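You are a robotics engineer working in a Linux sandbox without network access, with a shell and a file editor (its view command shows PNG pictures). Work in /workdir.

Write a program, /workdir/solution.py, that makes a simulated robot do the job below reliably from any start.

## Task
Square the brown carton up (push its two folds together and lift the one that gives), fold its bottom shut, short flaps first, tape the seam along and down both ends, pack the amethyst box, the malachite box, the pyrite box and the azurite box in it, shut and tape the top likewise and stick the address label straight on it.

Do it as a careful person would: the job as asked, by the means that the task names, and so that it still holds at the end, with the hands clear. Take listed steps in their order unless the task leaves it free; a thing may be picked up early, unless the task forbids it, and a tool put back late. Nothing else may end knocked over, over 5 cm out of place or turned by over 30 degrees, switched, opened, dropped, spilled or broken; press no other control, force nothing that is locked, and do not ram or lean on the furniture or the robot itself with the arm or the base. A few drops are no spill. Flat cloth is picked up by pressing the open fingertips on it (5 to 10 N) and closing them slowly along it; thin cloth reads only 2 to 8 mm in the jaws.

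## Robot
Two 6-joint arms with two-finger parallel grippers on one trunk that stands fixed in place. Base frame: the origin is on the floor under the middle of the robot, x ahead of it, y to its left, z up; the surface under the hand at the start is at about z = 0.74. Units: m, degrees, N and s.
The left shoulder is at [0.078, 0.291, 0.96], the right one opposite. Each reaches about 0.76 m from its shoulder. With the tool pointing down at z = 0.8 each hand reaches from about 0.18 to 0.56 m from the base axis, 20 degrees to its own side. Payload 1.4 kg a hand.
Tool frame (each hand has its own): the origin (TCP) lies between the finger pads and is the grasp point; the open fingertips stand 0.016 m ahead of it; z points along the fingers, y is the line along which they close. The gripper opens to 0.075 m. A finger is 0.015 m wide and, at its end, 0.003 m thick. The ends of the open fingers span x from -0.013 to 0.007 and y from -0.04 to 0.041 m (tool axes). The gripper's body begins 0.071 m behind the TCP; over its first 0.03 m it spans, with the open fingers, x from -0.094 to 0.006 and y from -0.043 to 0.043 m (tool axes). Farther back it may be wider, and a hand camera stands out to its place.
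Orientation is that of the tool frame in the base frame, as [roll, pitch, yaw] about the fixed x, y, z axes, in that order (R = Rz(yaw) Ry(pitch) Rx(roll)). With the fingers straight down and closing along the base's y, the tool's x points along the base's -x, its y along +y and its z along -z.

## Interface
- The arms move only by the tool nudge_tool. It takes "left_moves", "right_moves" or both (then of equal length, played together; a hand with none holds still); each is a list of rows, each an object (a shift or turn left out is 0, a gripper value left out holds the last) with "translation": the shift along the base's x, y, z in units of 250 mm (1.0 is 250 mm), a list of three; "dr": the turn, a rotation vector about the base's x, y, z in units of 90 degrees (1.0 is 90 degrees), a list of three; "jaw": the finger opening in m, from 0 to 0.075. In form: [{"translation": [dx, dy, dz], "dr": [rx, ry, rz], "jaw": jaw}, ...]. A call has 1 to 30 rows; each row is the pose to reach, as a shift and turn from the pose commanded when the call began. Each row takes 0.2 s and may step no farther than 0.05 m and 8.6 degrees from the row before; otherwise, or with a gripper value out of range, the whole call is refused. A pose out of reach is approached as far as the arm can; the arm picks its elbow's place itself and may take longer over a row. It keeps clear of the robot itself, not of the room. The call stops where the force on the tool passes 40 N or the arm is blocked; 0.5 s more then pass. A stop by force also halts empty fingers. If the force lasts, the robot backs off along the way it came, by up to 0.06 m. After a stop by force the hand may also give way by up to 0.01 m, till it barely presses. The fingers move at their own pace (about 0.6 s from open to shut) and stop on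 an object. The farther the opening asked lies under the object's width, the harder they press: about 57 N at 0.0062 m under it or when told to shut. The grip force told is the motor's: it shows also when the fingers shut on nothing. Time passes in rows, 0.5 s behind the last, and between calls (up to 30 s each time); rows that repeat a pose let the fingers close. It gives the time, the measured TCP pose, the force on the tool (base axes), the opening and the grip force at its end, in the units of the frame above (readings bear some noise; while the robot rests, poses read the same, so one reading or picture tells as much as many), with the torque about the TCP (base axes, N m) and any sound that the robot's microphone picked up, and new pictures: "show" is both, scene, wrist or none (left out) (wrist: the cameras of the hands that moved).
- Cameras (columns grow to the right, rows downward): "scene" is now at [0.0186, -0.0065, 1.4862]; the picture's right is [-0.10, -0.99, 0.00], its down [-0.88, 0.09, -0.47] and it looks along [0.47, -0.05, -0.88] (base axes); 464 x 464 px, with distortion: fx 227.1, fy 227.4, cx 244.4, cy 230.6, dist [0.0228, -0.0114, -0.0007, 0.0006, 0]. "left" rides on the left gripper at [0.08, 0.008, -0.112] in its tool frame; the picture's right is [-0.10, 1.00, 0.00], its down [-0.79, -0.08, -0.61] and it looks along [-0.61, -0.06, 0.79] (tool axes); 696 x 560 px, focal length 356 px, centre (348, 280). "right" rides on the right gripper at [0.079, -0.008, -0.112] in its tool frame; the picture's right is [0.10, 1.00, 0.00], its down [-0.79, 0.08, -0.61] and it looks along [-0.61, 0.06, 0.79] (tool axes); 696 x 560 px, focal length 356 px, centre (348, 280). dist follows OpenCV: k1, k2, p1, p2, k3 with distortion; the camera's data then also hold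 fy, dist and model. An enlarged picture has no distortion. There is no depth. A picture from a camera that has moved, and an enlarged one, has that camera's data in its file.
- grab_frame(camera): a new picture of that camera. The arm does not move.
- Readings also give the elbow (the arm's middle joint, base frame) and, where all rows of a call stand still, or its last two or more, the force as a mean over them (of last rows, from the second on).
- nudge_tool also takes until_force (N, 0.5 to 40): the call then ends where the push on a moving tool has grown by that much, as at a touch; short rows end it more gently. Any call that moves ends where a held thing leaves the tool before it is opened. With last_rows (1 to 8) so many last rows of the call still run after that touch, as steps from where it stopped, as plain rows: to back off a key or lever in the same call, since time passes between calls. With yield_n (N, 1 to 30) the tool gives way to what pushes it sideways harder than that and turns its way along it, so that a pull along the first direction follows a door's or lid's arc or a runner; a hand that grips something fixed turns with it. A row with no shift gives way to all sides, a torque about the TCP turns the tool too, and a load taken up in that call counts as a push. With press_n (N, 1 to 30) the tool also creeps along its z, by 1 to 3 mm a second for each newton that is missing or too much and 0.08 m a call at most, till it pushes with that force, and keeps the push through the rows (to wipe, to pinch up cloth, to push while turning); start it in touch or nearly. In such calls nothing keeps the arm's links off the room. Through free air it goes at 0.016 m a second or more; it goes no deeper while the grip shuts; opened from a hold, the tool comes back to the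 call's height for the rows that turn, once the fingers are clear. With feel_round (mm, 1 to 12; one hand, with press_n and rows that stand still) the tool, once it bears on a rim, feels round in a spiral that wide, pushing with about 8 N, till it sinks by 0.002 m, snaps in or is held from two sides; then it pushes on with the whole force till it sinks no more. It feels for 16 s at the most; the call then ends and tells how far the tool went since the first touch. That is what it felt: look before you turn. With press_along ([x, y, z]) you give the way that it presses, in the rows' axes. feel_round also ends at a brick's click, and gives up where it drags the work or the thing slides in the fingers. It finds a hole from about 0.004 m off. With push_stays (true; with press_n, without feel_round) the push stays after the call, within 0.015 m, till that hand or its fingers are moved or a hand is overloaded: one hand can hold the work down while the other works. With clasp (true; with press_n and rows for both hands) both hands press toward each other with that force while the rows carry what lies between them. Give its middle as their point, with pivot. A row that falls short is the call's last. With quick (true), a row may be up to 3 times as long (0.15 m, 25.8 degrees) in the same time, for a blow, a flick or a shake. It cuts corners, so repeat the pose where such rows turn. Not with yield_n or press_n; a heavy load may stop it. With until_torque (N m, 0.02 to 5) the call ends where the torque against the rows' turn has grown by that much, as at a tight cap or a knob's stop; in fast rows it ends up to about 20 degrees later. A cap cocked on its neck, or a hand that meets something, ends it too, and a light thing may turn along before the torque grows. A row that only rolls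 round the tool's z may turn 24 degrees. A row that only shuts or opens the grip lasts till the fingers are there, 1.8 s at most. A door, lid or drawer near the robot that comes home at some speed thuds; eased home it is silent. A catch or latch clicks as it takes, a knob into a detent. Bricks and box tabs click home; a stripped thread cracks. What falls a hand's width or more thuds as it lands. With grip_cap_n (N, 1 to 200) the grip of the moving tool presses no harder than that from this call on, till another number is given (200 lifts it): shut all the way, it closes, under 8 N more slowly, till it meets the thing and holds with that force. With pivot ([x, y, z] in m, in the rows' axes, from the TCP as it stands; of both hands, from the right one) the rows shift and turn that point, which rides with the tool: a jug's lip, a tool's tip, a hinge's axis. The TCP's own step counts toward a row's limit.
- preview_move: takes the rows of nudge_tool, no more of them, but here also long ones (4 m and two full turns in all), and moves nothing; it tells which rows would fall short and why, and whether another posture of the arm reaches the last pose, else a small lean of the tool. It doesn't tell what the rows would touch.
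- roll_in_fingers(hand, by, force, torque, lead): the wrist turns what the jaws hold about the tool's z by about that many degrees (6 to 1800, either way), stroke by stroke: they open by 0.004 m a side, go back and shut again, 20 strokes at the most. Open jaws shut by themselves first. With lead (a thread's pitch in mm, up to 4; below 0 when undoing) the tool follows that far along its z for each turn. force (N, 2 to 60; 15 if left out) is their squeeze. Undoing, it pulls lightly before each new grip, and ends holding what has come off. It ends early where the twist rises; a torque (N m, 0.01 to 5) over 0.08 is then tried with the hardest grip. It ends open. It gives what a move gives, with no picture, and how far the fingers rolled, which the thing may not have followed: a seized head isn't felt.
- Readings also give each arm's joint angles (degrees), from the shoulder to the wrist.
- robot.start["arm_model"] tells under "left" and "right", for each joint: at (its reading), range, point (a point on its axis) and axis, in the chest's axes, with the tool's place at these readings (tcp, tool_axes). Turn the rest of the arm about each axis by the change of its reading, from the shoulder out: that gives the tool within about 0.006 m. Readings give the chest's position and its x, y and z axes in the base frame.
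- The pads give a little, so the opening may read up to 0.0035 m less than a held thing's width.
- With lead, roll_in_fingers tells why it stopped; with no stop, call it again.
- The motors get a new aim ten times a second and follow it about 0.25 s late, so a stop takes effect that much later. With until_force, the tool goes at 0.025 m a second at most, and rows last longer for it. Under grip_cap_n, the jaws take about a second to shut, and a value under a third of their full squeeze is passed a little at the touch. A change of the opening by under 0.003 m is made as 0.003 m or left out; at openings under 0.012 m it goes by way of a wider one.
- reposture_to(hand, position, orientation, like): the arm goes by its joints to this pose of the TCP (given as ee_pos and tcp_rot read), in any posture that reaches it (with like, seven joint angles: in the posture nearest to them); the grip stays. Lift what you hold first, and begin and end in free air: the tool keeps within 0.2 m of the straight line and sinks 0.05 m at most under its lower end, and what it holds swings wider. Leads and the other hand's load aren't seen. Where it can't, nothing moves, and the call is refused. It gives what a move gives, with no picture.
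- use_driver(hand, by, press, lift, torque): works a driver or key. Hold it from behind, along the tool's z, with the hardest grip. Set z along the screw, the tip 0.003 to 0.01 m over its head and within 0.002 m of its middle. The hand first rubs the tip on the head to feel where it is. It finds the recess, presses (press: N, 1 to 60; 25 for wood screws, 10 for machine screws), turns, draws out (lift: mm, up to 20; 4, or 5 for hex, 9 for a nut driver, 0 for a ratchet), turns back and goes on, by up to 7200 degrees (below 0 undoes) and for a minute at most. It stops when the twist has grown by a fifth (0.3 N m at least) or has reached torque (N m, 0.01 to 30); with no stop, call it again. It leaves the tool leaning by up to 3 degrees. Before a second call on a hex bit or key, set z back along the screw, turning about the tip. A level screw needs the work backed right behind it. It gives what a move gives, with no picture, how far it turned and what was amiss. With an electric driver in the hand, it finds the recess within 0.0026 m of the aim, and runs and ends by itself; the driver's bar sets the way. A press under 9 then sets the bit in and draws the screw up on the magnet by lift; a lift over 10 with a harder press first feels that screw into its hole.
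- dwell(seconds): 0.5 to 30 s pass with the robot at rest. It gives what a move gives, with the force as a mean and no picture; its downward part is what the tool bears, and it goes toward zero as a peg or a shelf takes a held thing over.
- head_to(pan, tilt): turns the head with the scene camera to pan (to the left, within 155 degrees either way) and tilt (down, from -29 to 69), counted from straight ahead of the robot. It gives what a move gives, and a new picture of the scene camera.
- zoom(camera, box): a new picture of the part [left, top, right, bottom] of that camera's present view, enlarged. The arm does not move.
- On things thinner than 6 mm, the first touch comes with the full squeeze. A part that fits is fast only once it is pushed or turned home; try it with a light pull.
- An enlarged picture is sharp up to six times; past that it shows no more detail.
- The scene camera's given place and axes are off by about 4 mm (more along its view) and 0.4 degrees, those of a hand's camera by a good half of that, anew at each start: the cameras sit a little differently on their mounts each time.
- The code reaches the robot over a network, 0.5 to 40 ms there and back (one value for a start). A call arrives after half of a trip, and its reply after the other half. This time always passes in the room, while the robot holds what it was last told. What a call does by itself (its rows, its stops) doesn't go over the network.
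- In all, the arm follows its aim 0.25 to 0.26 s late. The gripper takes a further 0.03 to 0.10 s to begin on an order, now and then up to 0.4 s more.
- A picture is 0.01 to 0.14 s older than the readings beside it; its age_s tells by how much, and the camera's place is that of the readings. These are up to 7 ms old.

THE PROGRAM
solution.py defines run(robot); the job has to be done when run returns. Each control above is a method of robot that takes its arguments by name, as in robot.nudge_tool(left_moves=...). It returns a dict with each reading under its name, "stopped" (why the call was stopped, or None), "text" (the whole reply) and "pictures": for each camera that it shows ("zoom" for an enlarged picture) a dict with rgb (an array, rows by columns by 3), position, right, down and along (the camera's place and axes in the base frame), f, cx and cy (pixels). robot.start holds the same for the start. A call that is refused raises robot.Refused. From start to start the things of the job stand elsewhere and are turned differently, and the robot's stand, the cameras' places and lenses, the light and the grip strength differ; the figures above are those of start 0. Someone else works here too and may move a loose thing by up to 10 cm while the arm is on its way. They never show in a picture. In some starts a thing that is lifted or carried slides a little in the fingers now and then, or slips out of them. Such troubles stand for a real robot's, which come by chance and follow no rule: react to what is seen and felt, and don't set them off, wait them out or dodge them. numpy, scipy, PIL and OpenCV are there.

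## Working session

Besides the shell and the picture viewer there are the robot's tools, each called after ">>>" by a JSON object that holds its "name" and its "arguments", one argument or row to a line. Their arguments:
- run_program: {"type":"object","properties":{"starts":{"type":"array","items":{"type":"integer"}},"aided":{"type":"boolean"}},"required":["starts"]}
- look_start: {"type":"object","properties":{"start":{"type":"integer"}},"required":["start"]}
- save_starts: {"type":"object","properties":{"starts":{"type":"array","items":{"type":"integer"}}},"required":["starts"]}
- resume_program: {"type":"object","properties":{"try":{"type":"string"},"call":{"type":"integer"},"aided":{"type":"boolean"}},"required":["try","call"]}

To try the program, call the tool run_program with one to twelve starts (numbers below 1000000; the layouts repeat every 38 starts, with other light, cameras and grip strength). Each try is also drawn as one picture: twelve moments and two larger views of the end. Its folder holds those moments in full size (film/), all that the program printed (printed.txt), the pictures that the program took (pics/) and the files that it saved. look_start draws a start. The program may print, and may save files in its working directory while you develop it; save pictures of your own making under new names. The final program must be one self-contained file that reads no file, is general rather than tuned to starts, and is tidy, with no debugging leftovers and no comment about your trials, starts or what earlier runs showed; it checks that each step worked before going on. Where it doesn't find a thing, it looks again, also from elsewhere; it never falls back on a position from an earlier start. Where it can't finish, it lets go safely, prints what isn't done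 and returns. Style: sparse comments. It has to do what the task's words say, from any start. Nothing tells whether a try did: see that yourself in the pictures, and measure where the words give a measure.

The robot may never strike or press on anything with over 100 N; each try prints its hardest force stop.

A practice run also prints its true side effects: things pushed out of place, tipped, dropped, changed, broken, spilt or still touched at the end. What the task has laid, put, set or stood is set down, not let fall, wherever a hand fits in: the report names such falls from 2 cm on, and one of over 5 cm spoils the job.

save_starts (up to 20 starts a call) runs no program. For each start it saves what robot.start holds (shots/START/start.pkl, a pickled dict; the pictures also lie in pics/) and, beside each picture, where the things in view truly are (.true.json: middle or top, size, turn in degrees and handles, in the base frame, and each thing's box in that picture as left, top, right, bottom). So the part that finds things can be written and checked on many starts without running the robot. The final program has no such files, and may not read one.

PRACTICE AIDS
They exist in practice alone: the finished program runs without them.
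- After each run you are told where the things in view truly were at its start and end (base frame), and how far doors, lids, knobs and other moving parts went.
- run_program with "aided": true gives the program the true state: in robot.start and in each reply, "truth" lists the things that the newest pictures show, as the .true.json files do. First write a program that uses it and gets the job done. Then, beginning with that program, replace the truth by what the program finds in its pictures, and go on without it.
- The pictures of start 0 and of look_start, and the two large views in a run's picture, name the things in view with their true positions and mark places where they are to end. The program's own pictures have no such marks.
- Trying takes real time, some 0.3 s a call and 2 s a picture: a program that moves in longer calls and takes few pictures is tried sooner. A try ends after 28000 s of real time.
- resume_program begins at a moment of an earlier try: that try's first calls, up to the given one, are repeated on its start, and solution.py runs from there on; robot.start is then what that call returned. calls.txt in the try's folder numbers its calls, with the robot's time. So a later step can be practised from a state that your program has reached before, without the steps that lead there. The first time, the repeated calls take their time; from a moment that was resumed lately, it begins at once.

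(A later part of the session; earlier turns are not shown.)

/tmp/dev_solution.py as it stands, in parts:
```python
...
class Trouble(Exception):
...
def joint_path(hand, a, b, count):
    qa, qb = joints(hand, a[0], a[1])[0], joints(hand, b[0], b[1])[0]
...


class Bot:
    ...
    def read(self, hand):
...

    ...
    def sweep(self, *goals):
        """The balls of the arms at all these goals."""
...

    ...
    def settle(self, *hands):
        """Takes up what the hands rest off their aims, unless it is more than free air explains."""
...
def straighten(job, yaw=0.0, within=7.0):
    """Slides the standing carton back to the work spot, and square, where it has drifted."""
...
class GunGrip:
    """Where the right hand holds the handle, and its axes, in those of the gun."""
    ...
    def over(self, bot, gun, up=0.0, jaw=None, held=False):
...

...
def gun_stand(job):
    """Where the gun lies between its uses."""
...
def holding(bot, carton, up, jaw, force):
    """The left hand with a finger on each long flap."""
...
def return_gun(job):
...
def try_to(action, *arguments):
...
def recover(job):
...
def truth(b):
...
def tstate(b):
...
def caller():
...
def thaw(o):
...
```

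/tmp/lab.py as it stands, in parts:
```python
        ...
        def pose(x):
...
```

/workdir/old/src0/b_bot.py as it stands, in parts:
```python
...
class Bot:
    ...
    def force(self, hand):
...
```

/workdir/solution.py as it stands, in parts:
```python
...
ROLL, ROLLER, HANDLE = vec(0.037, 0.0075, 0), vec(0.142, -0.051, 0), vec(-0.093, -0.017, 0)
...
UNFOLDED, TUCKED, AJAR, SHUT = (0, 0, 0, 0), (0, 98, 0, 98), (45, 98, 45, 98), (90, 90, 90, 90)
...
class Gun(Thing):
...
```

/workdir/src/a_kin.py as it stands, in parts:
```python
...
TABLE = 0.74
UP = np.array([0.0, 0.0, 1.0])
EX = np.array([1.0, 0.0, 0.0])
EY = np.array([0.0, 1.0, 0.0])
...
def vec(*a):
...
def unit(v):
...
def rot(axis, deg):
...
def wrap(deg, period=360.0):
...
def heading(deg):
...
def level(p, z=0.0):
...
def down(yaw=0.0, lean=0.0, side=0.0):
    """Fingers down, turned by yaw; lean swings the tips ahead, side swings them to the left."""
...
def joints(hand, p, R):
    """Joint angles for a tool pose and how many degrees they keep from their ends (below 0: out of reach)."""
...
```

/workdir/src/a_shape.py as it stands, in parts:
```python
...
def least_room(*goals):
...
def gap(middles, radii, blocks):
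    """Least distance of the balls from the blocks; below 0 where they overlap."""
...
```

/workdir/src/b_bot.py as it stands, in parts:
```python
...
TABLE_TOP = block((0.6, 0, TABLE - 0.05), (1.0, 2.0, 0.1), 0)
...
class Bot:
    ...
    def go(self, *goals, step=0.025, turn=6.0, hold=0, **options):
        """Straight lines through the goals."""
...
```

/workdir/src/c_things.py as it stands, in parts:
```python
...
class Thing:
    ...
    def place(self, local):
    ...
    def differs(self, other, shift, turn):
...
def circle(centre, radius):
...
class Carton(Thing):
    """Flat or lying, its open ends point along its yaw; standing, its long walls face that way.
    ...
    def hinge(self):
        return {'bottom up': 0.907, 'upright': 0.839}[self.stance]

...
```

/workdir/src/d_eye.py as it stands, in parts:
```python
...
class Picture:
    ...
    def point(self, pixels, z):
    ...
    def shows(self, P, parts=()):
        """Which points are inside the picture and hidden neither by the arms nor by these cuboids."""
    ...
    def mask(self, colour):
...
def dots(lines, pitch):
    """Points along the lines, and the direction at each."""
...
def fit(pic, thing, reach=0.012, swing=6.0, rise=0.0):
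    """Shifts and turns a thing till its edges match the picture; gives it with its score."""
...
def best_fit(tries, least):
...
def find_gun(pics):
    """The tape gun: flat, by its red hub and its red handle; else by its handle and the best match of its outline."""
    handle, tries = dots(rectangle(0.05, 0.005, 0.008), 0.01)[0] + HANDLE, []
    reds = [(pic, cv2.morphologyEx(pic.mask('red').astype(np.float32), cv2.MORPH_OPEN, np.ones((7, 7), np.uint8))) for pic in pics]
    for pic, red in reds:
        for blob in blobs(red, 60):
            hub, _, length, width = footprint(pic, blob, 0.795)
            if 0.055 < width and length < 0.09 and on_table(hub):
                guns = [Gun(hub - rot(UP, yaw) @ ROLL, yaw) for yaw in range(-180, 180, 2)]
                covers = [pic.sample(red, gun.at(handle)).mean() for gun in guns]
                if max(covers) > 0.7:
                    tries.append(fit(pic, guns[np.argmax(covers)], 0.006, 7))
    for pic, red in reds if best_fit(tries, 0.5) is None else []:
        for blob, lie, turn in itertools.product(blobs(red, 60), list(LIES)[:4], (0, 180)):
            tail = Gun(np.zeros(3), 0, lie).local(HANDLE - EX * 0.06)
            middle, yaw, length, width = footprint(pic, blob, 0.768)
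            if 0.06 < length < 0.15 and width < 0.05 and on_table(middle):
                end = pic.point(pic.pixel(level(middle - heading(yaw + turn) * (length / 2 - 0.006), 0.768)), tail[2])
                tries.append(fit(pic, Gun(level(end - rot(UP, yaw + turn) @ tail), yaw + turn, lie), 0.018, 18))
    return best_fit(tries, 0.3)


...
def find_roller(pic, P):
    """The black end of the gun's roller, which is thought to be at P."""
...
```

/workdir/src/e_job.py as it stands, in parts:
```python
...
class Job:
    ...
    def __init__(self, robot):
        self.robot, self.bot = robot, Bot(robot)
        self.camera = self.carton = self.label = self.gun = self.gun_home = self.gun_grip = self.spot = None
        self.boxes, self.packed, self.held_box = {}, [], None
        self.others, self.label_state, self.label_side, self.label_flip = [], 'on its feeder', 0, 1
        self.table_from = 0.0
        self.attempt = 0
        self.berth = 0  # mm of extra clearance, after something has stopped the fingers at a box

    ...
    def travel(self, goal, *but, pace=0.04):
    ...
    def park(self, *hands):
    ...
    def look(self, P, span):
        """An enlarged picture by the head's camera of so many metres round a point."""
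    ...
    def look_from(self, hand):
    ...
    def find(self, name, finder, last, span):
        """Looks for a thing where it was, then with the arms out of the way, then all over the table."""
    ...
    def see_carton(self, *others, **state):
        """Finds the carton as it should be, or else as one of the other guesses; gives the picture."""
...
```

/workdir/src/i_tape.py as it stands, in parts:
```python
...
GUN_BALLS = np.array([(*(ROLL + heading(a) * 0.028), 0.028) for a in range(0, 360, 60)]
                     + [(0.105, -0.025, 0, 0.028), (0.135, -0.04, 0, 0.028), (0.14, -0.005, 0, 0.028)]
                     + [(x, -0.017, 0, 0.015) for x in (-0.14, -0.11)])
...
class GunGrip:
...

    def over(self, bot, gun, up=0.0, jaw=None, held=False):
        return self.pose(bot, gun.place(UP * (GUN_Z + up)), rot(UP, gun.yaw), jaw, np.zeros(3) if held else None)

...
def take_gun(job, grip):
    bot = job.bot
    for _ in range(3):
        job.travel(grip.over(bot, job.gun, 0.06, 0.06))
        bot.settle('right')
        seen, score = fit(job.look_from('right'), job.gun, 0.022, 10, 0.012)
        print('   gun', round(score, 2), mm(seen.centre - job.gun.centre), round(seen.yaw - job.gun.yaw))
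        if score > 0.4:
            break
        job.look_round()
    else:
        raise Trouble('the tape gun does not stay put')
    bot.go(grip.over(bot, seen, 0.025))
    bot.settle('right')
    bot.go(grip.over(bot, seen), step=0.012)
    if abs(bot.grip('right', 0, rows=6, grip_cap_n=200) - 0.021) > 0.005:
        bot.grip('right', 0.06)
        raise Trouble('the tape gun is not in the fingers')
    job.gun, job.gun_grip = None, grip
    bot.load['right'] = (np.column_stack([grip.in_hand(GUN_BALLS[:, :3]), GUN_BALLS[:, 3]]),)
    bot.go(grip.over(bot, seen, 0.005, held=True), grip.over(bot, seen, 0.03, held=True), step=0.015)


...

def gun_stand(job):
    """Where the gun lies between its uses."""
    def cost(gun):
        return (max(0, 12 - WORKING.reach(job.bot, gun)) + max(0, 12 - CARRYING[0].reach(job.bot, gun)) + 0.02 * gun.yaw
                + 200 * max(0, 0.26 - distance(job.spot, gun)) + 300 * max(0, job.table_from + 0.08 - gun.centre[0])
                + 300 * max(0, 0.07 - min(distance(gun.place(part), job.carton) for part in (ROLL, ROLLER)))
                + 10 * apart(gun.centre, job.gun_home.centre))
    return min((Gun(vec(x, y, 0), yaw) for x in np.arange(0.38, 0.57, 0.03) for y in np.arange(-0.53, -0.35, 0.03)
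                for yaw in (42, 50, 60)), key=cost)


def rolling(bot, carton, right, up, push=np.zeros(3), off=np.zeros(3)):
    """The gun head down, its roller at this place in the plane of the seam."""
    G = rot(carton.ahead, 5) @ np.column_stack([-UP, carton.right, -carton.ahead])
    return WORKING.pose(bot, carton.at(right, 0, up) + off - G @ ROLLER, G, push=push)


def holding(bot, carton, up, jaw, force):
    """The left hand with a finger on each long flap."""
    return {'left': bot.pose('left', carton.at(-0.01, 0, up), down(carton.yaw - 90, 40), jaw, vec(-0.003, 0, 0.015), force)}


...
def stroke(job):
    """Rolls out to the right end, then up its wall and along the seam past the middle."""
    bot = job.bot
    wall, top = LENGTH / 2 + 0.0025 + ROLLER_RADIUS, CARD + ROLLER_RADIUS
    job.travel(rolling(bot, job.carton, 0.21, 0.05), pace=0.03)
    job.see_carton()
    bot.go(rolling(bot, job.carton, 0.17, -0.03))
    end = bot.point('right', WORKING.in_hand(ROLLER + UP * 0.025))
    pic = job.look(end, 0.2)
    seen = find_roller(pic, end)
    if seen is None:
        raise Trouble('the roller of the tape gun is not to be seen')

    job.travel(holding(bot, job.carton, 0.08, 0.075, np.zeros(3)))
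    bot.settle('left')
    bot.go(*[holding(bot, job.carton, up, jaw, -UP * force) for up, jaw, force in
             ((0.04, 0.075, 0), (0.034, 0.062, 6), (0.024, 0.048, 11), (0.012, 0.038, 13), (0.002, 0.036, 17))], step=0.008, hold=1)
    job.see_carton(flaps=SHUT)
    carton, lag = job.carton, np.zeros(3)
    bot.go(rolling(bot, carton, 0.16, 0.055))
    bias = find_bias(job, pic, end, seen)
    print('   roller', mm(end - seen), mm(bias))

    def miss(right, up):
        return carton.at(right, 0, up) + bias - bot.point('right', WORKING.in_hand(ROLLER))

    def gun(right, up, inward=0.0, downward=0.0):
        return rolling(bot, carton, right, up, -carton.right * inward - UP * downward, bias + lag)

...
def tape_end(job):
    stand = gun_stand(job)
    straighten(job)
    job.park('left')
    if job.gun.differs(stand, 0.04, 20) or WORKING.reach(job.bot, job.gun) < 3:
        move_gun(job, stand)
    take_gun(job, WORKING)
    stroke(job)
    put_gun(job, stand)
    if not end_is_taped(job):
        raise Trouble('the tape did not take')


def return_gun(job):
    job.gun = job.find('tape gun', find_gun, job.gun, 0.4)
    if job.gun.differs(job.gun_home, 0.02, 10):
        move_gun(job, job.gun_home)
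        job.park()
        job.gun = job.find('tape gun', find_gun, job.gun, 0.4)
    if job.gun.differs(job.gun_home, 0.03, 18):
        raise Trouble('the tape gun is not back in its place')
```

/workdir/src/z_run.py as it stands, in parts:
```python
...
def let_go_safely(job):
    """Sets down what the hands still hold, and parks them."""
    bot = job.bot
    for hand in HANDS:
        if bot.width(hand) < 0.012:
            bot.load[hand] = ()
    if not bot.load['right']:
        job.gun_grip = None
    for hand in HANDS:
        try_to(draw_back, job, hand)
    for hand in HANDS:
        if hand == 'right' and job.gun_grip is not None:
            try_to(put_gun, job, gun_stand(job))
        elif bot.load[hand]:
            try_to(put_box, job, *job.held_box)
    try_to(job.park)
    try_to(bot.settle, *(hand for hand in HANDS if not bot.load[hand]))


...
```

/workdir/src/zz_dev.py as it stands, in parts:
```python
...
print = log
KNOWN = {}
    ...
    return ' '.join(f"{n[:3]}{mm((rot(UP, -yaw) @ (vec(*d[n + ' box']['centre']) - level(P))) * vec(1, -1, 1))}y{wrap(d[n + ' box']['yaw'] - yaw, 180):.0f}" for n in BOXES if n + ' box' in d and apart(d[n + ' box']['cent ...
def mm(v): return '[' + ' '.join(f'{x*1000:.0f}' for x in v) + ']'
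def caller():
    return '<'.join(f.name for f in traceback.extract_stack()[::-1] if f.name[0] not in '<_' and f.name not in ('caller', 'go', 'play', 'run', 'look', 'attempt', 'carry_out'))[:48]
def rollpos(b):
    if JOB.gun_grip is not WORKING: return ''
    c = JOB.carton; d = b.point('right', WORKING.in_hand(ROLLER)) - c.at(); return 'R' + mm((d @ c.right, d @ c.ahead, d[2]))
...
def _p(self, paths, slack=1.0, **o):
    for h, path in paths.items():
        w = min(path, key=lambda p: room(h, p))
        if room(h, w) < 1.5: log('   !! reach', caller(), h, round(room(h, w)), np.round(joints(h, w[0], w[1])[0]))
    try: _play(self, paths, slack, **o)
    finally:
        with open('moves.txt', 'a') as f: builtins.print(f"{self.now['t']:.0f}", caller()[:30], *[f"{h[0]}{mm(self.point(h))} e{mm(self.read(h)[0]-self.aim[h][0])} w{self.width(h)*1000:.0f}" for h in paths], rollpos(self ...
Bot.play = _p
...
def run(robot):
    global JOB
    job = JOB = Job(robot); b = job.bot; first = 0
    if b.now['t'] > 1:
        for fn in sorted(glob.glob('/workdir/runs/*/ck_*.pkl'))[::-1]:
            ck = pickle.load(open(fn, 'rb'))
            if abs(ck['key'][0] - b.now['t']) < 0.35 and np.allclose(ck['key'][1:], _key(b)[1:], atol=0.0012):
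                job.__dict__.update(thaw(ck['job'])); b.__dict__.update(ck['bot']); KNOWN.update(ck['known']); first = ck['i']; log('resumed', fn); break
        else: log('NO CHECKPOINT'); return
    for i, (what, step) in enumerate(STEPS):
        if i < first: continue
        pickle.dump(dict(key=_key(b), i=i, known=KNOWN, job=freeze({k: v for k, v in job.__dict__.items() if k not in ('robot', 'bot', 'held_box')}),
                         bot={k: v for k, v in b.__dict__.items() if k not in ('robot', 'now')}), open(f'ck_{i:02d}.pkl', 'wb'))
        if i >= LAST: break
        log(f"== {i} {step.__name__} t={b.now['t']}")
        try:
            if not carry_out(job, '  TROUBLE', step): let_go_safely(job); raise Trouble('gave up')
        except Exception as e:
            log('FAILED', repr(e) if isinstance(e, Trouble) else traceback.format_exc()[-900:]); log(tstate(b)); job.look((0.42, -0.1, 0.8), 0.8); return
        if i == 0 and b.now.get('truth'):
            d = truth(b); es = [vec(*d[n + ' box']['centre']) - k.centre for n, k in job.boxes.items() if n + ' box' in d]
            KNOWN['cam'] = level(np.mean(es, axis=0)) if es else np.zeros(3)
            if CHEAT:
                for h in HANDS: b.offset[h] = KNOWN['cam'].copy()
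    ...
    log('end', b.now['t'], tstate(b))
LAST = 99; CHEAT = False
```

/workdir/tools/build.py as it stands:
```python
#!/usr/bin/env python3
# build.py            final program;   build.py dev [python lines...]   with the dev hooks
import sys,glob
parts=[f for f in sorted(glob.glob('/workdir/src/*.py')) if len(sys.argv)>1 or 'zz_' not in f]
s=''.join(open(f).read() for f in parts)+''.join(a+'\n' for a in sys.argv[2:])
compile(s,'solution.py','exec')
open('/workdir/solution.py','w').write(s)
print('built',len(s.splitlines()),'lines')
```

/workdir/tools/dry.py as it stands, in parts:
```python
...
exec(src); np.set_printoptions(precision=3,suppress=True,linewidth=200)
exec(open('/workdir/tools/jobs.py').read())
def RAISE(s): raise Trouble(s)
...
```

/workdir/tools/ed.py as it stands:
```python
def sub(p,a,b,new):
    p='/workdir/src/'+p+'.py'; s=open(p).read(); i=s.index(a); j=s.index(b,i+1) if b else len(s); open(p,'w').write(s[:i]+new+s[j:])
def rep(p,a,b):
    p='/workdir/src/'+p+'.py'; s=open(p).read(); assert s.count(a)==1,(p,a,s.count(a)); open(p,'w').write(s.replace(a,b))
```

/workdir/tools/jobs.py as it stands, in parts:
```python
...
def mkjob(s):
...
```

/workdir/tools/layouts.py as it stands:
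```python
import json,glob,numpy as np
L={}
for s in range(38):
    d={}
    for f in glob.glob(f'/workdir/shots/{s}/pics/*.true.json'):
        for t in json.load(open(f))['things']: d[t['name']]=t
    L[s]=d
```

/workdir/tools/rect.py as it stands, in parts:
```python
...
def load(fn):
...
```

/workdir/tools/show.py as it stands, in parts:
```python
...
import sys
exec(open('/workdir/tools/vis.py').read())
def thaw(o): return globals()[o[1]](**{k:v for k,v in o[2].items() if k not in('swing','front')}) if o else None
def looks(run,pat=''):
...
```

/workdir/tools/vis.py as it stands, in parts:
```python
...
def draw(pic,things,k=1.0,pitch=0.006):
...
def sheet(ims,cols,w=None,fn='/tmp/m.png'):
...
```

View /tmp/m.png

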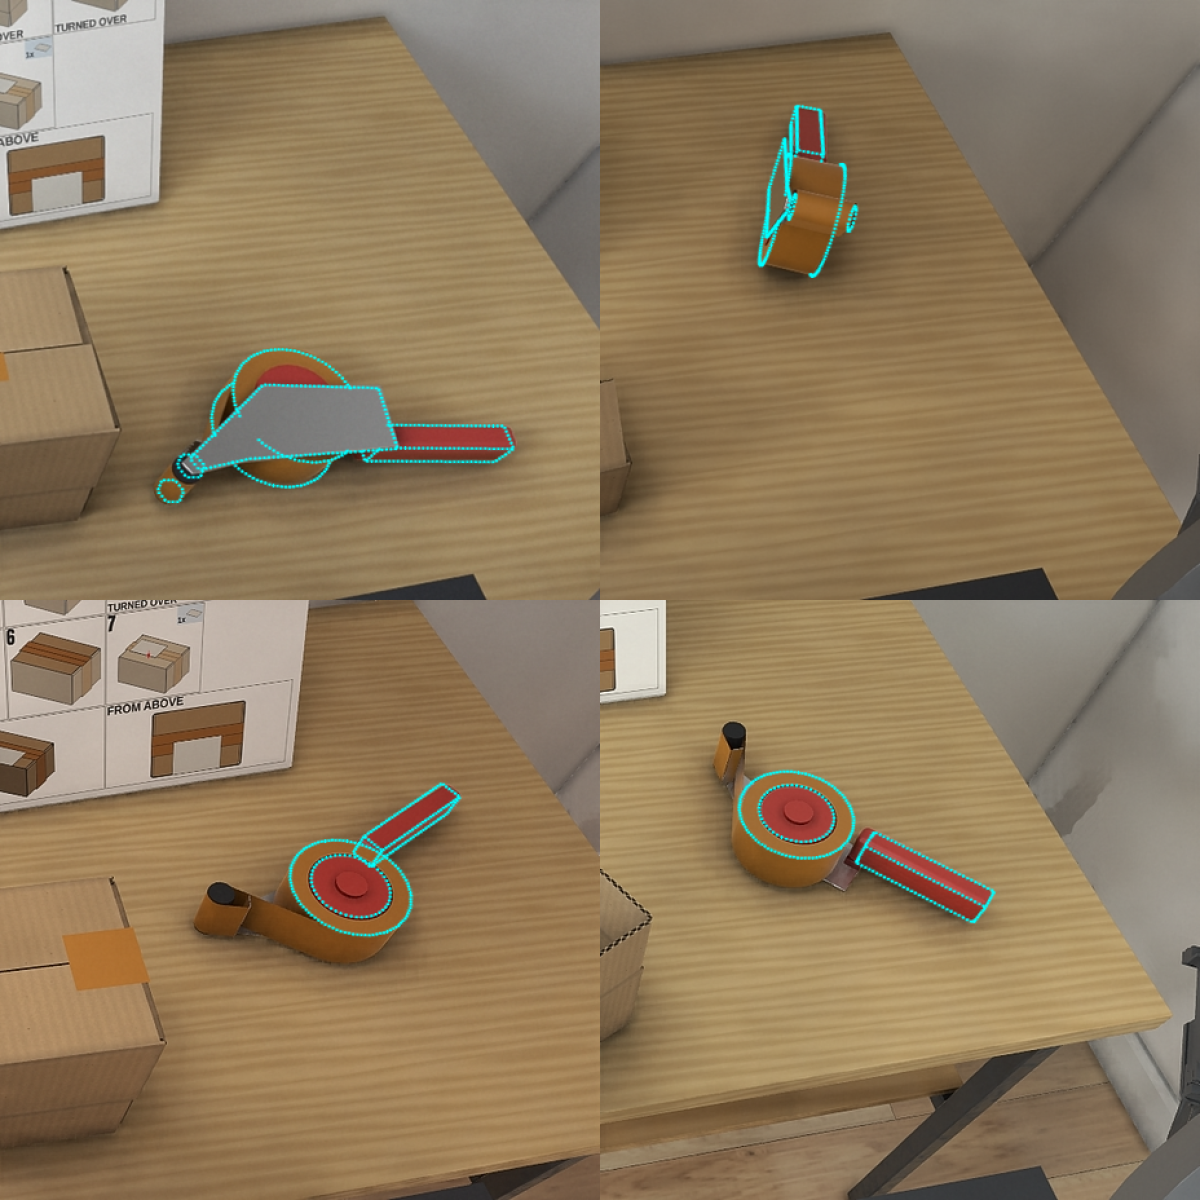

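```bash
cd /workdir && python3 - <<'E'
exec(open('tools/ed.py').read())
rep('d_eye', """                tries.append(fit(pic, Gun(level(end - rot(UP, yaw + turn) @ tail), yaw + turn, lie), 0.018, 18))
    return best_fit(tries, 0.3)""", """                gun, score = fit(pic, Gun(level(end - rot(UP, yaw + turn) @ tail), yaw + turn, lie), 0.018, 18)
                tries.append((gun, score * (0.5 + 0.5 * pic.shows(gun.at(dots(circle(ROLL, 0.055), 1)[0])).mean())))
    return best_fit(tries, 0.38)""")
sub('i_tape', "    def over(self, bot, gun", "def gun_stand", '''    def over(self, bot, gun, off=0.0, jaw=None, held=False):
        """Off a gun that lies there, on the hand's side of it; or holding it so high over that place."""
        way = UP if held else gun.axes[:, 2] * -np.sign(self.axes[2, 2])
        return self.pose(bot, gun.at() + way * off, gun.axes, jaw, np.zeros(3) if held else None)

    def reach(self, bot, gun):
        return least_room(self.over(bot, gun), self.over(bot, gun, 0.06), self.over(bot, gun, 0.05, held=True))

    def margin(self, job, gun):
        blocks = [TABLE_TOP, *gun.blocks()[1:], *job.blocks(job.gun)]
        return min(self.reach(job.bot, gun), 10, 1000 * gap(*job.bot.sweep(self.over(job.bot, gun, jaw=0.05)), blocks) + 12)

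    def in_hand(self, point):
        return (point - self.at) @ self.axes


# The wrist can bring the gun to the carton only with the working grip, and it takes that only on a gun that points well to the left.
CARRYING = {lie: [GunGrip(vec(along, -0.017, 0), rot(EX, LIES[lie][0]) @ down(0, lean, side) @ rot(UP, turn)) for side in (0, 15, -15)
                  for along in (-0.07, -0.09) for turn in (0, 180) for lean in (20, 8, 32, -4, 44, -16, -28)] for lie in ('flat', 'flipped')}
WORKING = GunGrip(vec(-0.055, -0.017, 0), down(0, 12) @ rot(UP, 180))


def take_gun(job, grip):
    bot = job.bot
    job.travel(grip.over(bot, job.gun, 0.06, 0.06))
    bot.settle('right')
    seen, score = fit(job.look_from('right'), job.gun, 0.022, 10, 0.012)
    print('   gun', round(score, 2), mm(seen.centre - job.gun.centre), round(seen.yaw - job.gun.yaw))
    if score < 0.4:
        raise Trouble('the tape gun is not where it was')
    bot.go(grip.over(bot, seen, 0.025))
    bot.settle('right')
    bot.go(grip.over(bot, seen), step=0.012)
    if abs(bot.grip('right', 0, rows=6, grip_cap_n=200) - 0.021) > 0.005:
        bot.grip('right', 0.06)
        raise Trouble('the tape gun is not in the fingers')
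    job.gun, job.gun_grip = None, grip
    bot.load['right'] = (np.column_stack([grip.in_hand(GUN_BALLS[:, :3]), GUN_BALLS[:, 3]]),)
    bot.go(grip.over(bot, seen, 0.005, held=True), grip.over(bot, seen, 0.03, held=True), step=0.015)


def carry_gun(job, origin, G):
    """Keeps it close over the table where that way is free, so that it can't fall far."""
    bot, grip, radii = job.bot, job.gun_grip, GUN_BALLS[:, 3]
    way, goal = [], grip.pose(bot, origin, G, push=np.zeros(3))
    for i, (p, R) in enumerate(joint_path('right', bot.read('right'), grip.pose(bot, origin, G)['right'], 10)[:-1]):
        axes = R @ grip.axes.T
        middle = p - bot.offset['right'] - axes @ grip.at
        balls = GUN_BALLS[:, :3] @ axes.T
        middle -= UP * min((middle[2] + balls[:, 2] - radii).min() - TABLE - 0.032, 0.05 * (i + 1))
        middle -= EY * np.clip(0.03 - gap(middle + balls, radii, job.carton.blocks()), 0, 0.04)
        way.append(grip.pose(bot, middle, axes, push=np.zeros(3)))
    print('   carry', round(least_room(*way)), round(1000 * gap(*bot.sweep(*way), job.blocks())))
    if least_room(*way) > 3 and gap(*bot.sweep(*way), job.blocks()) > 0.005:
        bot.go(*way, goal, step=0.03)
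    else:
        job.travel(goal, pace=0.03)


def put_gun(job, there):
    bot, grip = job.bot, job.gun_grip
    carry_gun(job, there.at(up=0.03), there.axes)
    bot.go(grip.over(bot, there, 0.002, held=True), grip.over(bot, there), step=0.008)
    bot.load['right'] = ()
    job.gun, job.gun_grip = there, None
    bot.grip('right', 0.06 if there.lie == 'flat' else 0.04)
    bot.go(grip.over(bot, there, 0.06), step=0.02)


def see_gun(job):
    job.park('right')
    job.gun = job.find('tape gun', find_gun, job.gun, 0.45)


def room_round(job, gun):
    """How far a gun that lay so would keep from the other things and from the table's edge."""
    middles = gun.at(GUN_BALLS[:, :3])
    return min(gap(middles, GUN_BALLS[:, 3], job.blocks(job.gun)), gun.at(ROLL)[0] - job.table_from - 0.04, 0.58 - middles[:9, 0].max())


def shove_gun(job, start, end, force):
    """Closed fingertips come down at the start, and go to the end with this force."""
    bot, blocks = job.bot, job.blocks() + [TABLE_TOP]

    def at(R, P, push=None):
        return {'right': bot.pose('right', P, R, 0, force=push)}

    def merit(R):
        return min(least_room(at(R, start + UP * 0.04), at(R, start), at(R, end, force), at(R, end + UP * 0.04)),
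                   1000 * gap(*bot.sweep(at(R, start + UP * 0.02)), blocks), 12) - 6 * R[2, 2]
    R = max((down(*a) for a in itertools.product(range(-120, 61, 30), (-20, 0, 15, 30, 45), (0, 20, -20))), key=merit)
    job.travel(at(R, start + UP * 0.04))
    bot.settle('right')
    bot.go(at(R, start), at(R, start, UP * force[2]), at(R, start, force), at(R, end, force), at(R, end), step=0.008)
    bot.go(at(R, end + UP * 0.04))


def right_gun(job):
    """Brings a fallen gun within reach and on to its plate: a flipped one is stood on edge, one on edge is pushed over."""
    def best_margin(gun, count=None):
        return max(grip.margin(job, gun) for grip in CARRYING[gun.lie][:count])
    for _ in range(7):
        gun = job.gun
        print('   lies', gun.lie, mm(gun.centre[:2]), round(gun.yaw))
        if gun.lie not in CARRYING:
            way = -gun.axes[:, 2]
            fallen = {s: room_round(job, Gun(gun.centre + way * s * 0.075, gun.yaw, lie)) for s, lie in ((1, 'flat'), (-1, 'flipped'))}
            way = way if fallen[1] > min(fallen[-1], -0.02) else -way
            shove_gun(job, gun.at(ROLL, 0.04) - way * 0.06, gun.at(ROLL, 0.04) + way * 0.04, way)
        elif best_margin(gun) <= 2:
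            shift = max((heading(a) * d for a in range(0, 360, 45) for d in (0.06, 0.12)), key=lambda shift: min(
                best_margin(replace(gun, centre=gun.centre + shift), 28), 1000 * room_round(job, replace(gun, centre=gun.centre + shift))))
            shove_gun(job, gun.at(ROLL, 0.031), gun.at(ROLL, 0.031) + shift, unit(shift) * 7 - UP * 10)
        elif gun.lie == 'flipped':
            stand_on_edge(job)
        else:
            return
        see_gun(job)
    raise Trouble('the tape gun cannot be set right')


def stand_on_edge(job):
    def room_at(gun):
        return min(room_round(job, gun), room_round(job, Gun(gun.centre + gun.right * 0.075, gun.yaw)), 0.03)
    places = [Gun(vec(x, y, 0), yaw, 'leaning') for x in (0.42, 0.47, 0.52) for y in (-0.38, -0.44, -0.5) for yaw in range(-150, 1, 25)]
    places = sorted(places, key=lambda gun: -room_at(gun))[:20]
    grips = sorted(((grip.margin(job, job.gun), grip) for grip in CARRYING['flipped']), key=lambda rated: -rated[0])[:24]
    _, grip, there = max(((min(margin, grip.margin(job, gun)) + 200 * room_at(gun), grip, gun) for margin, grip in grips for gun in places),
                         key=lambda plan: plan[0])
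    print('   edge', round(_, 1), mm(there.centre[:2]), there.yaw, mm(grip.at), np.round(grip.axes[:, 2], 2))
    take_gun(job, grip)
    put_gun(job, there)


def move_gun(job, there):
    """Where no grip serves both places, it turns the gun as far as one can and takes it anew."""
    for _ in range(4):
        right_gun(job)
        stops = [replace(there, yaw=there.yaw + part * wrap(job.gun.yaw - there.yaw)) for part in (0, 0.3, 0.5, 0.7, 0.9)]
        grips = [(grip.margin(job, job.gun), grip) for grip in CARRYING['flat']]
        for stop in stops:
            margin, grip = max(((min(margin, grip.margin(job, stop)), grip) for margin, grip in grips), key=lambda rated: rated[0])
            if margin > 2:
                break
        else:
            raise Trouble('the tape gun is out of reach')
        take_gun(job, grip)
        put_gun(job, stop)
        if stop is stops[0]:
            return
    raise Trouble('the tape gun cannot be brought round')


''')
rep('i_tape', "CARRYING[0].reach", "CARRYING['flat'][0].reach")
sub('i_tape', "def rolling(bot, carton", "def holding", '''def head_down(carton, right, up):
    """The gun's middle and axes with its roller at this place in the plane of the seam."""
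    G = rot(carton.ahead, 5) @ np.column_stack([-UP, carton.right, -carton.ahead])
    return carton.at(right, 0, up) - G @ ROLLER, G


def rolling(bot, carton, right, up, push=np.zeros(3), off=np.zeros(3)):
    origin, G = head_down(carton, right, up)
    return WORKING.pose(bot, origin + off, G, push=push)


''')
sub('i_tape', "    job.travel(rolling(bot, job.carton, 0.21, 0.05), pace=0.03)", "    bias = find_bias", '''    carry_gun(job, *head_down(job.carton, 0.2, TABLE + 0.055 - job.carton.hinge))
    job.see_carton()
    job.travel(holding(bot, job.carton, 0.08, 0.075, np.zeros(3)))
    bot.settle('left')
    bot.go(*[holding(bot, job.carton, up, jaw, -UP * force) for up, jaw, force in
             ((0.04, 0.075, 0), (0.034, 0.062, 6), (0.024, 0.048, 11), (0.012, 0.038, 13), (0.002, 0.036, 17))], step=0.008, hold=1)
    job.see_carton(flaps=SHUT)
    carton, lag = job.carton, np.zeros(3)
    bot.go(rolling(bot, carton, 0.17, -0.03))
    end = bot.point('right', WORKING.in_hand(ROLLER + UP * 0.025))
    pic = job.look(end, 0.2)
    seen = find_roller(pic, end)
    if seen is None:
        raise Trouble('the roller of the tape gun is not to be seen')
    bot.go(rolling(bot, carton, 0.16, 0.055))
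''')
rep('i_tape', """    stand = gun_stand(job)
    straighten(job)
    job.park('left')
    if job.gun.differs(stand, 0.04, 20) or WORKING.reach(job.bot, job.gun) < 3:
        move_gun(job, stand)
    take_gun""", """    stand = gun_stand(job)
    if job.gun.lie != 'flat' or job.gun.differs(stand, 0.04, 20) or WORKING.reach(job.bot, job.gun) < 3:
        move_gun(job, stand)
    straighten(job)
    job.park('left')
    take_gun""")
sub('i_tape', "def return_gun(job):", None, '''def return_gun(job):
    def is_back(shift, turn):
        see_gun(job)
        return job.gun.lie == 'flat' and not job.gun.differs(job.gun_home, shift, turn)
    if not is_back(0.02, 10):
        move_gun(job, job.gun_home)
        if not is_back(0.03, 18):
            raise Trouble('the tape gun is not back in its place')
''')
rep('z_run', "            try_to(put_gun, job, gun_stand(job))", "            try_to(put_gun, job, job.gun_from)")
rep('i_tape', "    job.gun, job.gun_grip = None, grip\n", "    job.gun, job.gun_grip, job.gun_from = None, grip, job.gun\n")
rep('e_job', "self.gun_grip = self.spot = None", "self.gun_from = self.gun_grip = self.spot = None")
E
cat > /tmp/p.py <<'E'
import sys; sys.argv=sys.argv[:1]
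exec(open('/workdir/tools/vis.py').read()); exec(open('/workdir/tools/jobs.py').read())
def mm(v): return '[' + ' '.join(f'{x*1000:.0f}' for x in v) + ']'
job=mkjob(0); bot=job.bot; job.boxes={}; job.table_from=0.25
job.spot=vec(0.37,-0.1,0); job.carton=Carton(job.spot,0,'bottom up',flaps=AJAR)
def take_gun(job,grip): print('      take margin',round(grip.margin(job,job.gun),1)); job.gun_grip=grip
def put_gun(job,there): print('      put margin',round(job.gun_grip.margin(job,there),1),np.round(joints('right',*job.gun_grip.over(bot,there)['right'][:2])[0]),np.round(joints('right',*job.gun_grip.over(bot,job.gun)['right'][:2])[0]))
for g in ((0.33,-0.44,81),(0.3,-0.35,10),(0.5,-0.35,170),(0.45,-0.45,120),(0.45,-0.45,-60),(0.4,-0.4,-100)):
    job.gun=Gun(vec(*g[:2],0),g[2],'flipped'); t=time.time(); print(g); stand_on_edge(job); print('     ',round(time.time()-t,1),'s')
E
python3 /tmp/p.py
```

```text
(0.33, -0.44, 81)
   edge 16.0 [420 -440] -150 [-70 -17 0] [-0.28  0.25  0.93]
      take margin 10
      put margin 10 [  6.  46. 121. -27. 137. -64.] [-47.  22. 137.   2.  90.  55.]
      2.9 s
(0.3, -0.35, 10)
   edge 8.4 [420 -380] -25 [-90 -17 0] [-0.28  0.25  0.93]
      take margin 2.4
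      put margin 2.4 [-33.  46. 111.  46.  34. -42.] [  1.  21. 146.  23. 106.  -5.]
      3.0 s
(0.5, -0.35, 170)
   edge 16.0 [420 -440] -150 [-70 -17 0] [-0.47  0.23  0.85]
      take margin 10
      put margin 10 [  3.  42. 131. -41. 124. -71.] [-14.  55.  78.  25.  75.   3.]
      2.9 s
(0.45, -0.45, 120)
   edge 16.0 [420 -440] -150 [-70 -17 0] [-0.28  0.25  0.93]
      take margin 10
      put margin 10 [  6.  46. 121. -27. 137. -64.] [-34.  49.  88.  26.  82.  30.]
      2.8 s
(0.45, -0.45, -60)
   edge 16.0 [420 -500] -150 [-70 -17 0] [0.14 0.   0.99]
      take margin 10
      put margin 10 [ -4.  56. 131. -74. 156.  89.] [-13.  37. 107.  27.  99.  46.]
      2.8 s
(0.4, -0.4, -100)
   edge 16.0 [420 -500] -150 [-70 -17 0] [0.14 0.   0.99]
      take margin 10
      put margin 10 [ -4.  56. 131. -74. 156.  89.] [ -6.  37. 107.  37. 102.  94.]
      2.8 s
```

```bash
cd /workdir && python3 - <<'E'
exec(open('tools/ed.py').read())
rep('i_tape', "for grip in CARRYING['flipped']), key=lambda rated: -rated[0])[:24]", "for grip in CARRYING['flipped']), key=lambda rated: -rated[0])[:16]")
sub('i_tape', "CARRYING = {lie:", "WORKING = ", """CARRYING = {lie: [GunGrip(vec(along, -0.017, 0), rot(EX, LIES[lie][0]) @ down(0, lean, side) @ rot(UP, turn))
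                  for side in sides for along in (-0.07, -0.09) for turn in (0, 180) for lean in (20, 8, 32, -4, 44, -16, -28)]
            for lie, sides in (('flat', (0, 15, -15)), ('flipped', (0,)))}
""")
rep('zz_dev', "    if b.now['t'] > 1:\n", """    if FORCE:
        ck = pickle.load(open('/workdir/runs/' + FORCE, 'rb')); job.__dict__.update(thaw(ck['job'])); b.offset = ck['bot']['offset']; KNOWN.update(ck['known']); first = ck['i']
        recover(job)
    elif b.now['t'] > 1:
""")
rep('zz_dev', "LAST = 99; CHEAT = False", "LAST = 99; CHEAT = False; FORCE = None")
rep('zz_dev', "def rollpos(b):\n", """def tgun(b):
    t = truth(b).get('red tape gun')
    return '' if t is None else f"G{mm(t['centre'])}y{t['yaw']:.0f}t{t['tilt']}"
def rollpos(b):
""")
rep('zz_dev', "rollpos(self), tstate(self),", "rollpos(self), tgun(self) if 'gun' in caller() else '', tstate(self),")
rep('i_tape', "mm(gun.centre[:2]), round(gun.yaw))", "mm(gun.centre[:2]), round(gun.yaw), tgun(job.bot))")
E
python3 /tmp/p.py; grep -E "^== (8|13|15)" runs/096_start6/log.txt runs/096_start17/log.txt;  awk '$2>562 && $2<572' runs/096_start6/calls.txt | cut -c1-80; awk '$2>942 && $2<950' runs/096_start17/calls.txt | cut -c1-80
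```

```text
(0.33, -0.44, 81)
   edge 9.9 [420 -440] -150 [-70 -17 0] [-0.47  0.    0.88]
      take margin 10
      put margin 3.9 [  4.  53. 135. -72. 128. -86.] [-36.  25. 130.  14. 111.  61.]
      1.9 s
(0.3, -0.35, 10)
   edge 8.3 [420 -440] -75 [-90 -17 0] [-0.28  0.    0.96]
      take margin 2.3
      put margin 2.3 [-36.  49. 147. -73.  33.  44.] [ -9.  21. 143.  27.  94. -19.]
      1.9 s
(0.5, -0.35, 170)
   edge 9.9 [420 -440] -150 [-70 -17 0] [-0.47  0.    0.88]
      take margin 10
      put margin 3.9 [  4.  53. 135. -72. 128. -86.] [-9. 54. 78. 25. 90.  1.]
      1.8 s
(0.45, -0.45, 120)
   edge 9.9 [420 -440] -150 [-70 -17 0] [-0.47  0.    0.88]
      take margin 10
      put margin 3.9 [  4.  53. 135. -72. 128. -86.] [-26.  46.  92.  22. 103.  31.]
      1.9 s
(0.45, -0.45, -60)
   edge 16.0 [420 -500] -150 [-70 -17 0] [0.14 0.   0.99]
      take margin 10
      put margin 10 [ -4.  56. 131. -74. 156.  89.] [-13.  37. 107.  27.  99.  46.]
      1.9 s
(0.4, -0.4, -100)
   edge 16.0 [420 -500] -150 [-70 -17 0] [0.14 0.   0.99]
      take margin 10
      put margin 10 [ -4.  56. 131. -74. 156.  89.] [ -6.  37. 107.  37. 102.  94.]
      1.9 s
runs/096_start6/log.txt:== 8 tape_end t=539.5
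runs/096_start17/log.txt:== 8 tape_end t=470.1
runs/096_start17/log.txt:== 13 tape_end t=912.3
305 563.8 s nudge_tool
306 564.5 s nudge_tool
307 566.1 s nudge_tool
308 567.4 s nudge_tool
309 568.2 s nudge_tool
310 571.0 s nudge_tool
311 571.7 s nudge_tool
312 571.7 s zoom
526 944.1 s nudge_tool
527 944.8 s nudge_tool
528 946.3 s nudge_tool
529 947.6 s nudge_tool
530 948.4 s nudge_tool
```

```bash
cd /workdir && python3 tools/build.py dev "FORCE='096_start6/ck_08.pkl'; LAST=9"; ls runs/096_start6/ck_08.pkl
```

```text
built 2535 lines
runs/096_start6/ck_08.pkl
```

>>> {"name": "resume_program", "arguments": {
  "try": "096_start6",
  "call": 311,
  "aided": true
}}

```text
start 6: the program ran to its end; ended at 886 s after 218 calls; force stops 0; side effects: none; picture: runs/101_start6/film.png
truly, at the start (base frame, m): brown carton middle [0.313, -0.12, 0.742], turned -81.0 degrees; amethyst box middle [0.19, 0.047, 0.757], turned -79.0 degrees; brown carton inside top [0.272, -0.126, 0.813], turned -81.0 degrees; malachite box middle [0.204, 0.197, 0.757], turned 155.0 degrees; pyrite box middle [0.31, 0.086, 0.757], turned 56.0 degrees; azurite box middle [0.32, 0.24, 0.757], turned 73.0 degrees; address label middle [0.469, 0.095, 0.815], turned -102.0 degrees; brown carton left wall middle [0.308, -0.085, 0.748], turned to 2.0 degrees (shut 90.0, open 0.0); brown carton left bottom flap middle [0.229, -0.097, 0.748], turned to 0.0 degrees (shut 90.0, open 0.0); brown carton front bottom flap middle [0.23, -0.132, 0.742], turned to 0.0 degrees (shut 90.0, open 0.0); brown carton left top flap middle [0.387, -0.073, 0.748], turned to 0.0 degrees (shut 90.0, open 0.0); brown carton front top flap middle [0.396, -0.107, 0.742], turned to 0.0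 degrees (shut 90.0, open 0.0); brown carton back wall middle [0.334, -0.258, 0.751], turned to 178.0 degrees (shut 90.0, open 0.0); brown carton back bottom flap middle [0.251, -0.27, 0.751], turned to 0.0 degrees (shut 90.0, open 0.0); label feeder middle [0.494, 0.089, 0.777], turned -102.0 degrees; brown carton back top flap middle [0.417, -0.246, 0.751], turned to 0.0 degrees (shut 90.0, open 0.0)
truly, at the end (base frame, m): brown carton middle [0.441, -0.104, 0.859], turned 87.0 degrees; amethyst box middle [0.419, 0.229, 0.757], turned -3.0 degrees; brown carton inside top [0.369, -0.101, 0.901], turned 87.0 degrees; malachite box middle [0.204, 0.197, 0.757], turned 155.0 degrees; pyrite box middle [0.31, 0.086, 0.757], turned 56.0 degrees; azurite box middle [0.32, 0.24, 0.757], turned 73.0 degrees; address label middle [0.469, 0.095, 0.815], turned -102.0 degrees; red tape gun middle [0.403, -0.395, 0.789], turned -45.0 degrees; brown carton left wall middle [0.364, -0.211, 0.859], turned to 92.5 degrees (shut 90.0, open 0.0); brown carton left bottom flap middle [0.364, -0.176, 0.896], turned to 101.3 degrees (shut 90.0, open 0.0); brown carton left top flap middle [0.364, -0.211, 0.779], turned to 0.0 degrees (shut 90.0, open 0.0); brown carton back wall middle [0.297, -0.103, 0.859], turned to 87.5 degrees (shut 90.0, open 0.0); brown carton back bottom flap middle [0.333, -0.105, 0.907], turned to 90.6 degrees (shut 90.0, open 0.0); brown carton back top flap middle [0.297, -0.103, 0.775], turned to 0.1 degrees (shut 90.0, open 0.0)
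truly, parts that move: brown carton left wall turns from 90 (shut) to 0 (open) degrees: 2 at the start, 2 to 135 on the way, 92.5 at the end; brown carton left bottom flap turns from 90 (shut) to 0 (open) degrees: 0 at the start, 0 to 167.5 on the way, 101.3 at the end; brown carton front bottom flap turns from 90 (shut) to 0 (open) degrees: 0 at the start, 0 to 90.7 on the way, 90.6 at the end; brown carton left top flap turns from 90 (shut) to 0 (open) degrees: 0 at the start, 0 to 0 on the way, 0 at the end; brown carton front top flap turns from 90 (shut) to 0 (open) degrees: 0 at the start, -0.5 to 3.1 on the way, 0.2 at the end; brown carton back wall turns from 90 (shut) to 0 (open) degrees: 178 at the start, 45 to 178 on the way, 87.5 at the end; brown carton back bottom flap turns from 90 (shut) to 0 (open) degrees: 0 at the start, -13.5 to 90.6 on the way, 90.6 at the end; brown carton back top flap turns from 90 (shut) to 0 (open) degrees: 0 at the start, 0 to 2.6 on the way, 0.1 at the end
```

```bash
cd /workdir && cut -c1-150 runs/101_start6/log.txt | head -60; grep gun runs/101_start6/moves.txt | head -50 | cut -c1-115
```

```text
  581 see recognise<recover bo[369 -115] y-2 s0 sc0.44 err[2 -2] C[369 -104 859] y87 t90 W92 B101/?/?/91 T0/?/?/0
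  581 see recognise<recover bo[369 -116] y-2 s0 sc0.47 err[2 -3] C[369 -104 859] y87 t90 W92 B101/?/?/91 T0/?/?/0
  581 see recognise<recover bo[369 -115] y-1 s0 sc0.38 err[2 -2] C[369 -104 859] y87 t90 W92 B101/?/?/91 T0/?/?/0
== 8 tape_end t=587.6
   lies flipped [325 -448] 81 G[323 -437 767]y81t175
   edge 9.9 [420 -380] -25 [-70 -17 0] [-0.47  0.    0.88]
   gun 0.7 [-2 -13 -2] -3
   carry 13 33
   lies roller up [447 -371] -22 G[424 -348 789]y-22t90
  TROUBLE: not found: tape gun
  683 see recognise<recover bo[369 -115] y-2 s0 sc0.45 err[2 -2] C[369 -104 859] y87 t90 W92 B101/?/?/91 T0/?/?/0
  683 see recognise<recover bo[369 -116] y-3 s0 sc0.46 err[2 -3] C[369 -104 859] y87 t90 W92 B101/?/?/91 T0/?/?/0
  683 see recognise<recover bo[369 -115] y-1 s0 sc0.38 err[2 -2] C[369 -104 859] y87 t90 W92 B101/?/?/91 T0/?/?/0
  TROUBLE: not found: tape gun
  734 see recognise<recover bo[369 -116] y-2 s0 sc0.44 err[2 -3] C[369 -104 859] y87 t90 W92 B101/?/?/91 T0/?/?/0
  734 see recognise<recover bo[369 -116] y-2 s0 sc0.46 err[2 -3] C[369 -104 859] y87 t90 W92 B101/?/?/91 T0/?/?/0
  734 see recognise<recover bo[368 -113] y-2 s0 sc0.38 err[1 -1] C[369 -104 859] y87 t90 W92 B101/?/?/91 T0/?/?/0
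  TROUBLE: not found: tape gun
  785 see recognise<recover bo[369 -115] y-2 s0 sc0.45 err[2 -3] C[369 -104 859] y87 t90 W92 B101/?/?/91 T0/?/?/0
  785 see recognise<recover bo[369 -115] y-2 s0 sc0.47 err[2 -3] C[369 -104 859] y87 t90 W92 B101/?/?/91 T0/?/?/0
  785 see recognise<recover bo[368 -113] y-1 s0 sc0.37 err[1 -1] C[369 -104 859] y87 t90 W92 B101/?/?/91 T0/?/?/0
  TROUBLE: not found: tape gun
  834 see recognise<recover bo[369 -115] y-2 s0 sc0.44 err[2 -2] C[369 -104 859] y87 t90 W92 B101/?/?/91 T0/?/?/0
  834 see recognise<recover bo[369 -116] y-3 s0 sc0.46 err[2 -3] C[369 -104 859] y87 t90 W92 B101/?/?/91 T0/?/?/0
  834 see recognise<recover bo[369 -115] y-1 s0 sc0.37 err[2 -2] C[369 -104 859] y87 t90 W92 B101/?/?/91 T0/?/?/0
  TROUBLE: not found: tape gun
FAILED Trouble('gave up')
C[369 -104 859] y87 t90 W92 B101/?/?/91 T0/?/?/0
594 travel<travel<take_gun<stand_o r[295 -523 810] e[-1 4 0] w60  G[320 -437 768]y81t174 C[369 -104 859] y87 t90 W9
595 settle<take_gun<stand_on_edge< r[296 -527 809] e[0 0 -0] w60  G[320 -437 767]y81t175 C[369 -104 859] y87 t90 W9
596 take_gun<stand_on_edge<right_g r[293 -538 774] e[2 -2 1] w60  G[320 -437 767]y81t175 C[369 -104 859] y87 t90 W9
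597 settle<take_gun<stand_on_edge< r[290 -535 771] e[-1 0 -2] w60  G[319 -437 767]y81t174 C[369 -104 859] y87 t90 W
598 take_gun<stand_on_edge<right_g r[289 -535 749] e[-2 -1 1] w59  G[320 -437 767]y80t176 C[369 -104 859] y87 t90 W
600 grip<take_gun<stand_on_edge<ri r[292 -536 749] e[0 -2 1] w22  G[321 -438 767]y80t176 C[369 -104 859] y87 t90 W9
602 take_gun<stand_on_edge<right_g r[290 -532 775] e[-9 2 -8] w23  G[318 -437 769]y80t179 C[369 -104 859] y87 t90 W
606 carry_gun<put_gun<stand_on_edg r[352 -335 806] e[-10 -0 -15] w22  G[431 -345 818]y-19t103 C[369 -104 859] y87 t
608 put_gun<stand_on_edge<right_gu r[352 -336 780] e[-2 -2 1] w22  G[432 -344 794]y-19t103 C[369 -104 859] y87 t90 
610 grip<put_gun<stand_on_edge<rig r[352 -336 780] e[-3 -3 1] w40  G[424 -348 789]y-22t90 C[369 -104 859] y87 t90 W
612 put_gun<stand_on_edge<right_gu r[324 -386 788] e[-2 -1 -4] w40  G[424 -348 789]y-22t90 C[369 -104 859] y87 t90 
616 travel<travel<park<see_gun<rig r[148 -500 926] e[1 -1 -5] w40  G[424 -348 789]y-22t90 C[369 -104 859] y87 t90 W
627 travel<travel<shove_gun<right_ r[502 -330 874] e[-3 -0 -1] w0  G[424 -348 789]y-22t90 C[369 -104 859] y87 t90 W
628 settle<shove_gun<right_gun<mov r[505 -330 874] e[0 -0 -1] w0  G[424 -348 789]y-22t90 C[369 -104 859] y87 t90 W9
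632 shove_gun<right_gun<move_gun<t r[468 -424 830] e[2 -2 -5] w0  G[403 -395 789]y-45t90 C[369 -104 859] y87 t90 W9
634 shove_gun<right_gun<move_gun<t r[467 -421 869] e[1 1 -6] w0  G[403 -395 789]y-45t90 C[369 -104 859] y87 t90 W92
636 travel<travel<park<see_gun<rig r[147 -500 926] e[-0 -1 -5] w0  G[403 -395 789]y-45t90 C[369 -104 859] y87 t90 W
```

```bash
cd /workdir && cat > /tmp/g3.py <<'E'
import sys; sys.argv=sys.argv[:1]
exec(open('/workdir/tools/show.py').read())
_bf=best_fit
def best_fit(tries,least):
    if least<0.4: print('    ',[(g.lie,round(g.yaw),np.round(g.centre[:2],3),round(float(s),2)) for g,s in sorted(tries,key=lambda t:-t[1])[:4]])
    return _bf(tries,least)
ims=[]
for d in looks('101_start6','see_gun')[:2]:
    pic=d['pic']; g=find_gun([pic]); t=next(t for t in d['now']['truth'] if 'gun' in t['name']); tg=Gun(level(vec(*t['centre'])+vec(-0.002,-0.009,0)),t['yaw'],'roller up')
    print(d['f'],fit(pic,tg,0.005,3))
    ims+=[draw(pic,[g],1,0.004),draw(pic,[tg],1,0.004),np.dstack([pic.mask('red')*255]*3).astype('u1')]
sheet(ims,3,500)
E
python3 /tmp/g3.py
```

```text
     []
00616.5_006 (Gun(centre=array([ 0.4251, -0.3603,  0.    ]), yaw=np.float64(-22.0), lie='roller up'), np.float64(0.6755375277290717))
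     []
00617.4_007 (Gun(centre=array([ 0.4251, -0.3598,  0.    ]), yaw=np.float64(-21.702061946531973), lie='roller up'), np.float64(0.7047866410626037))
```

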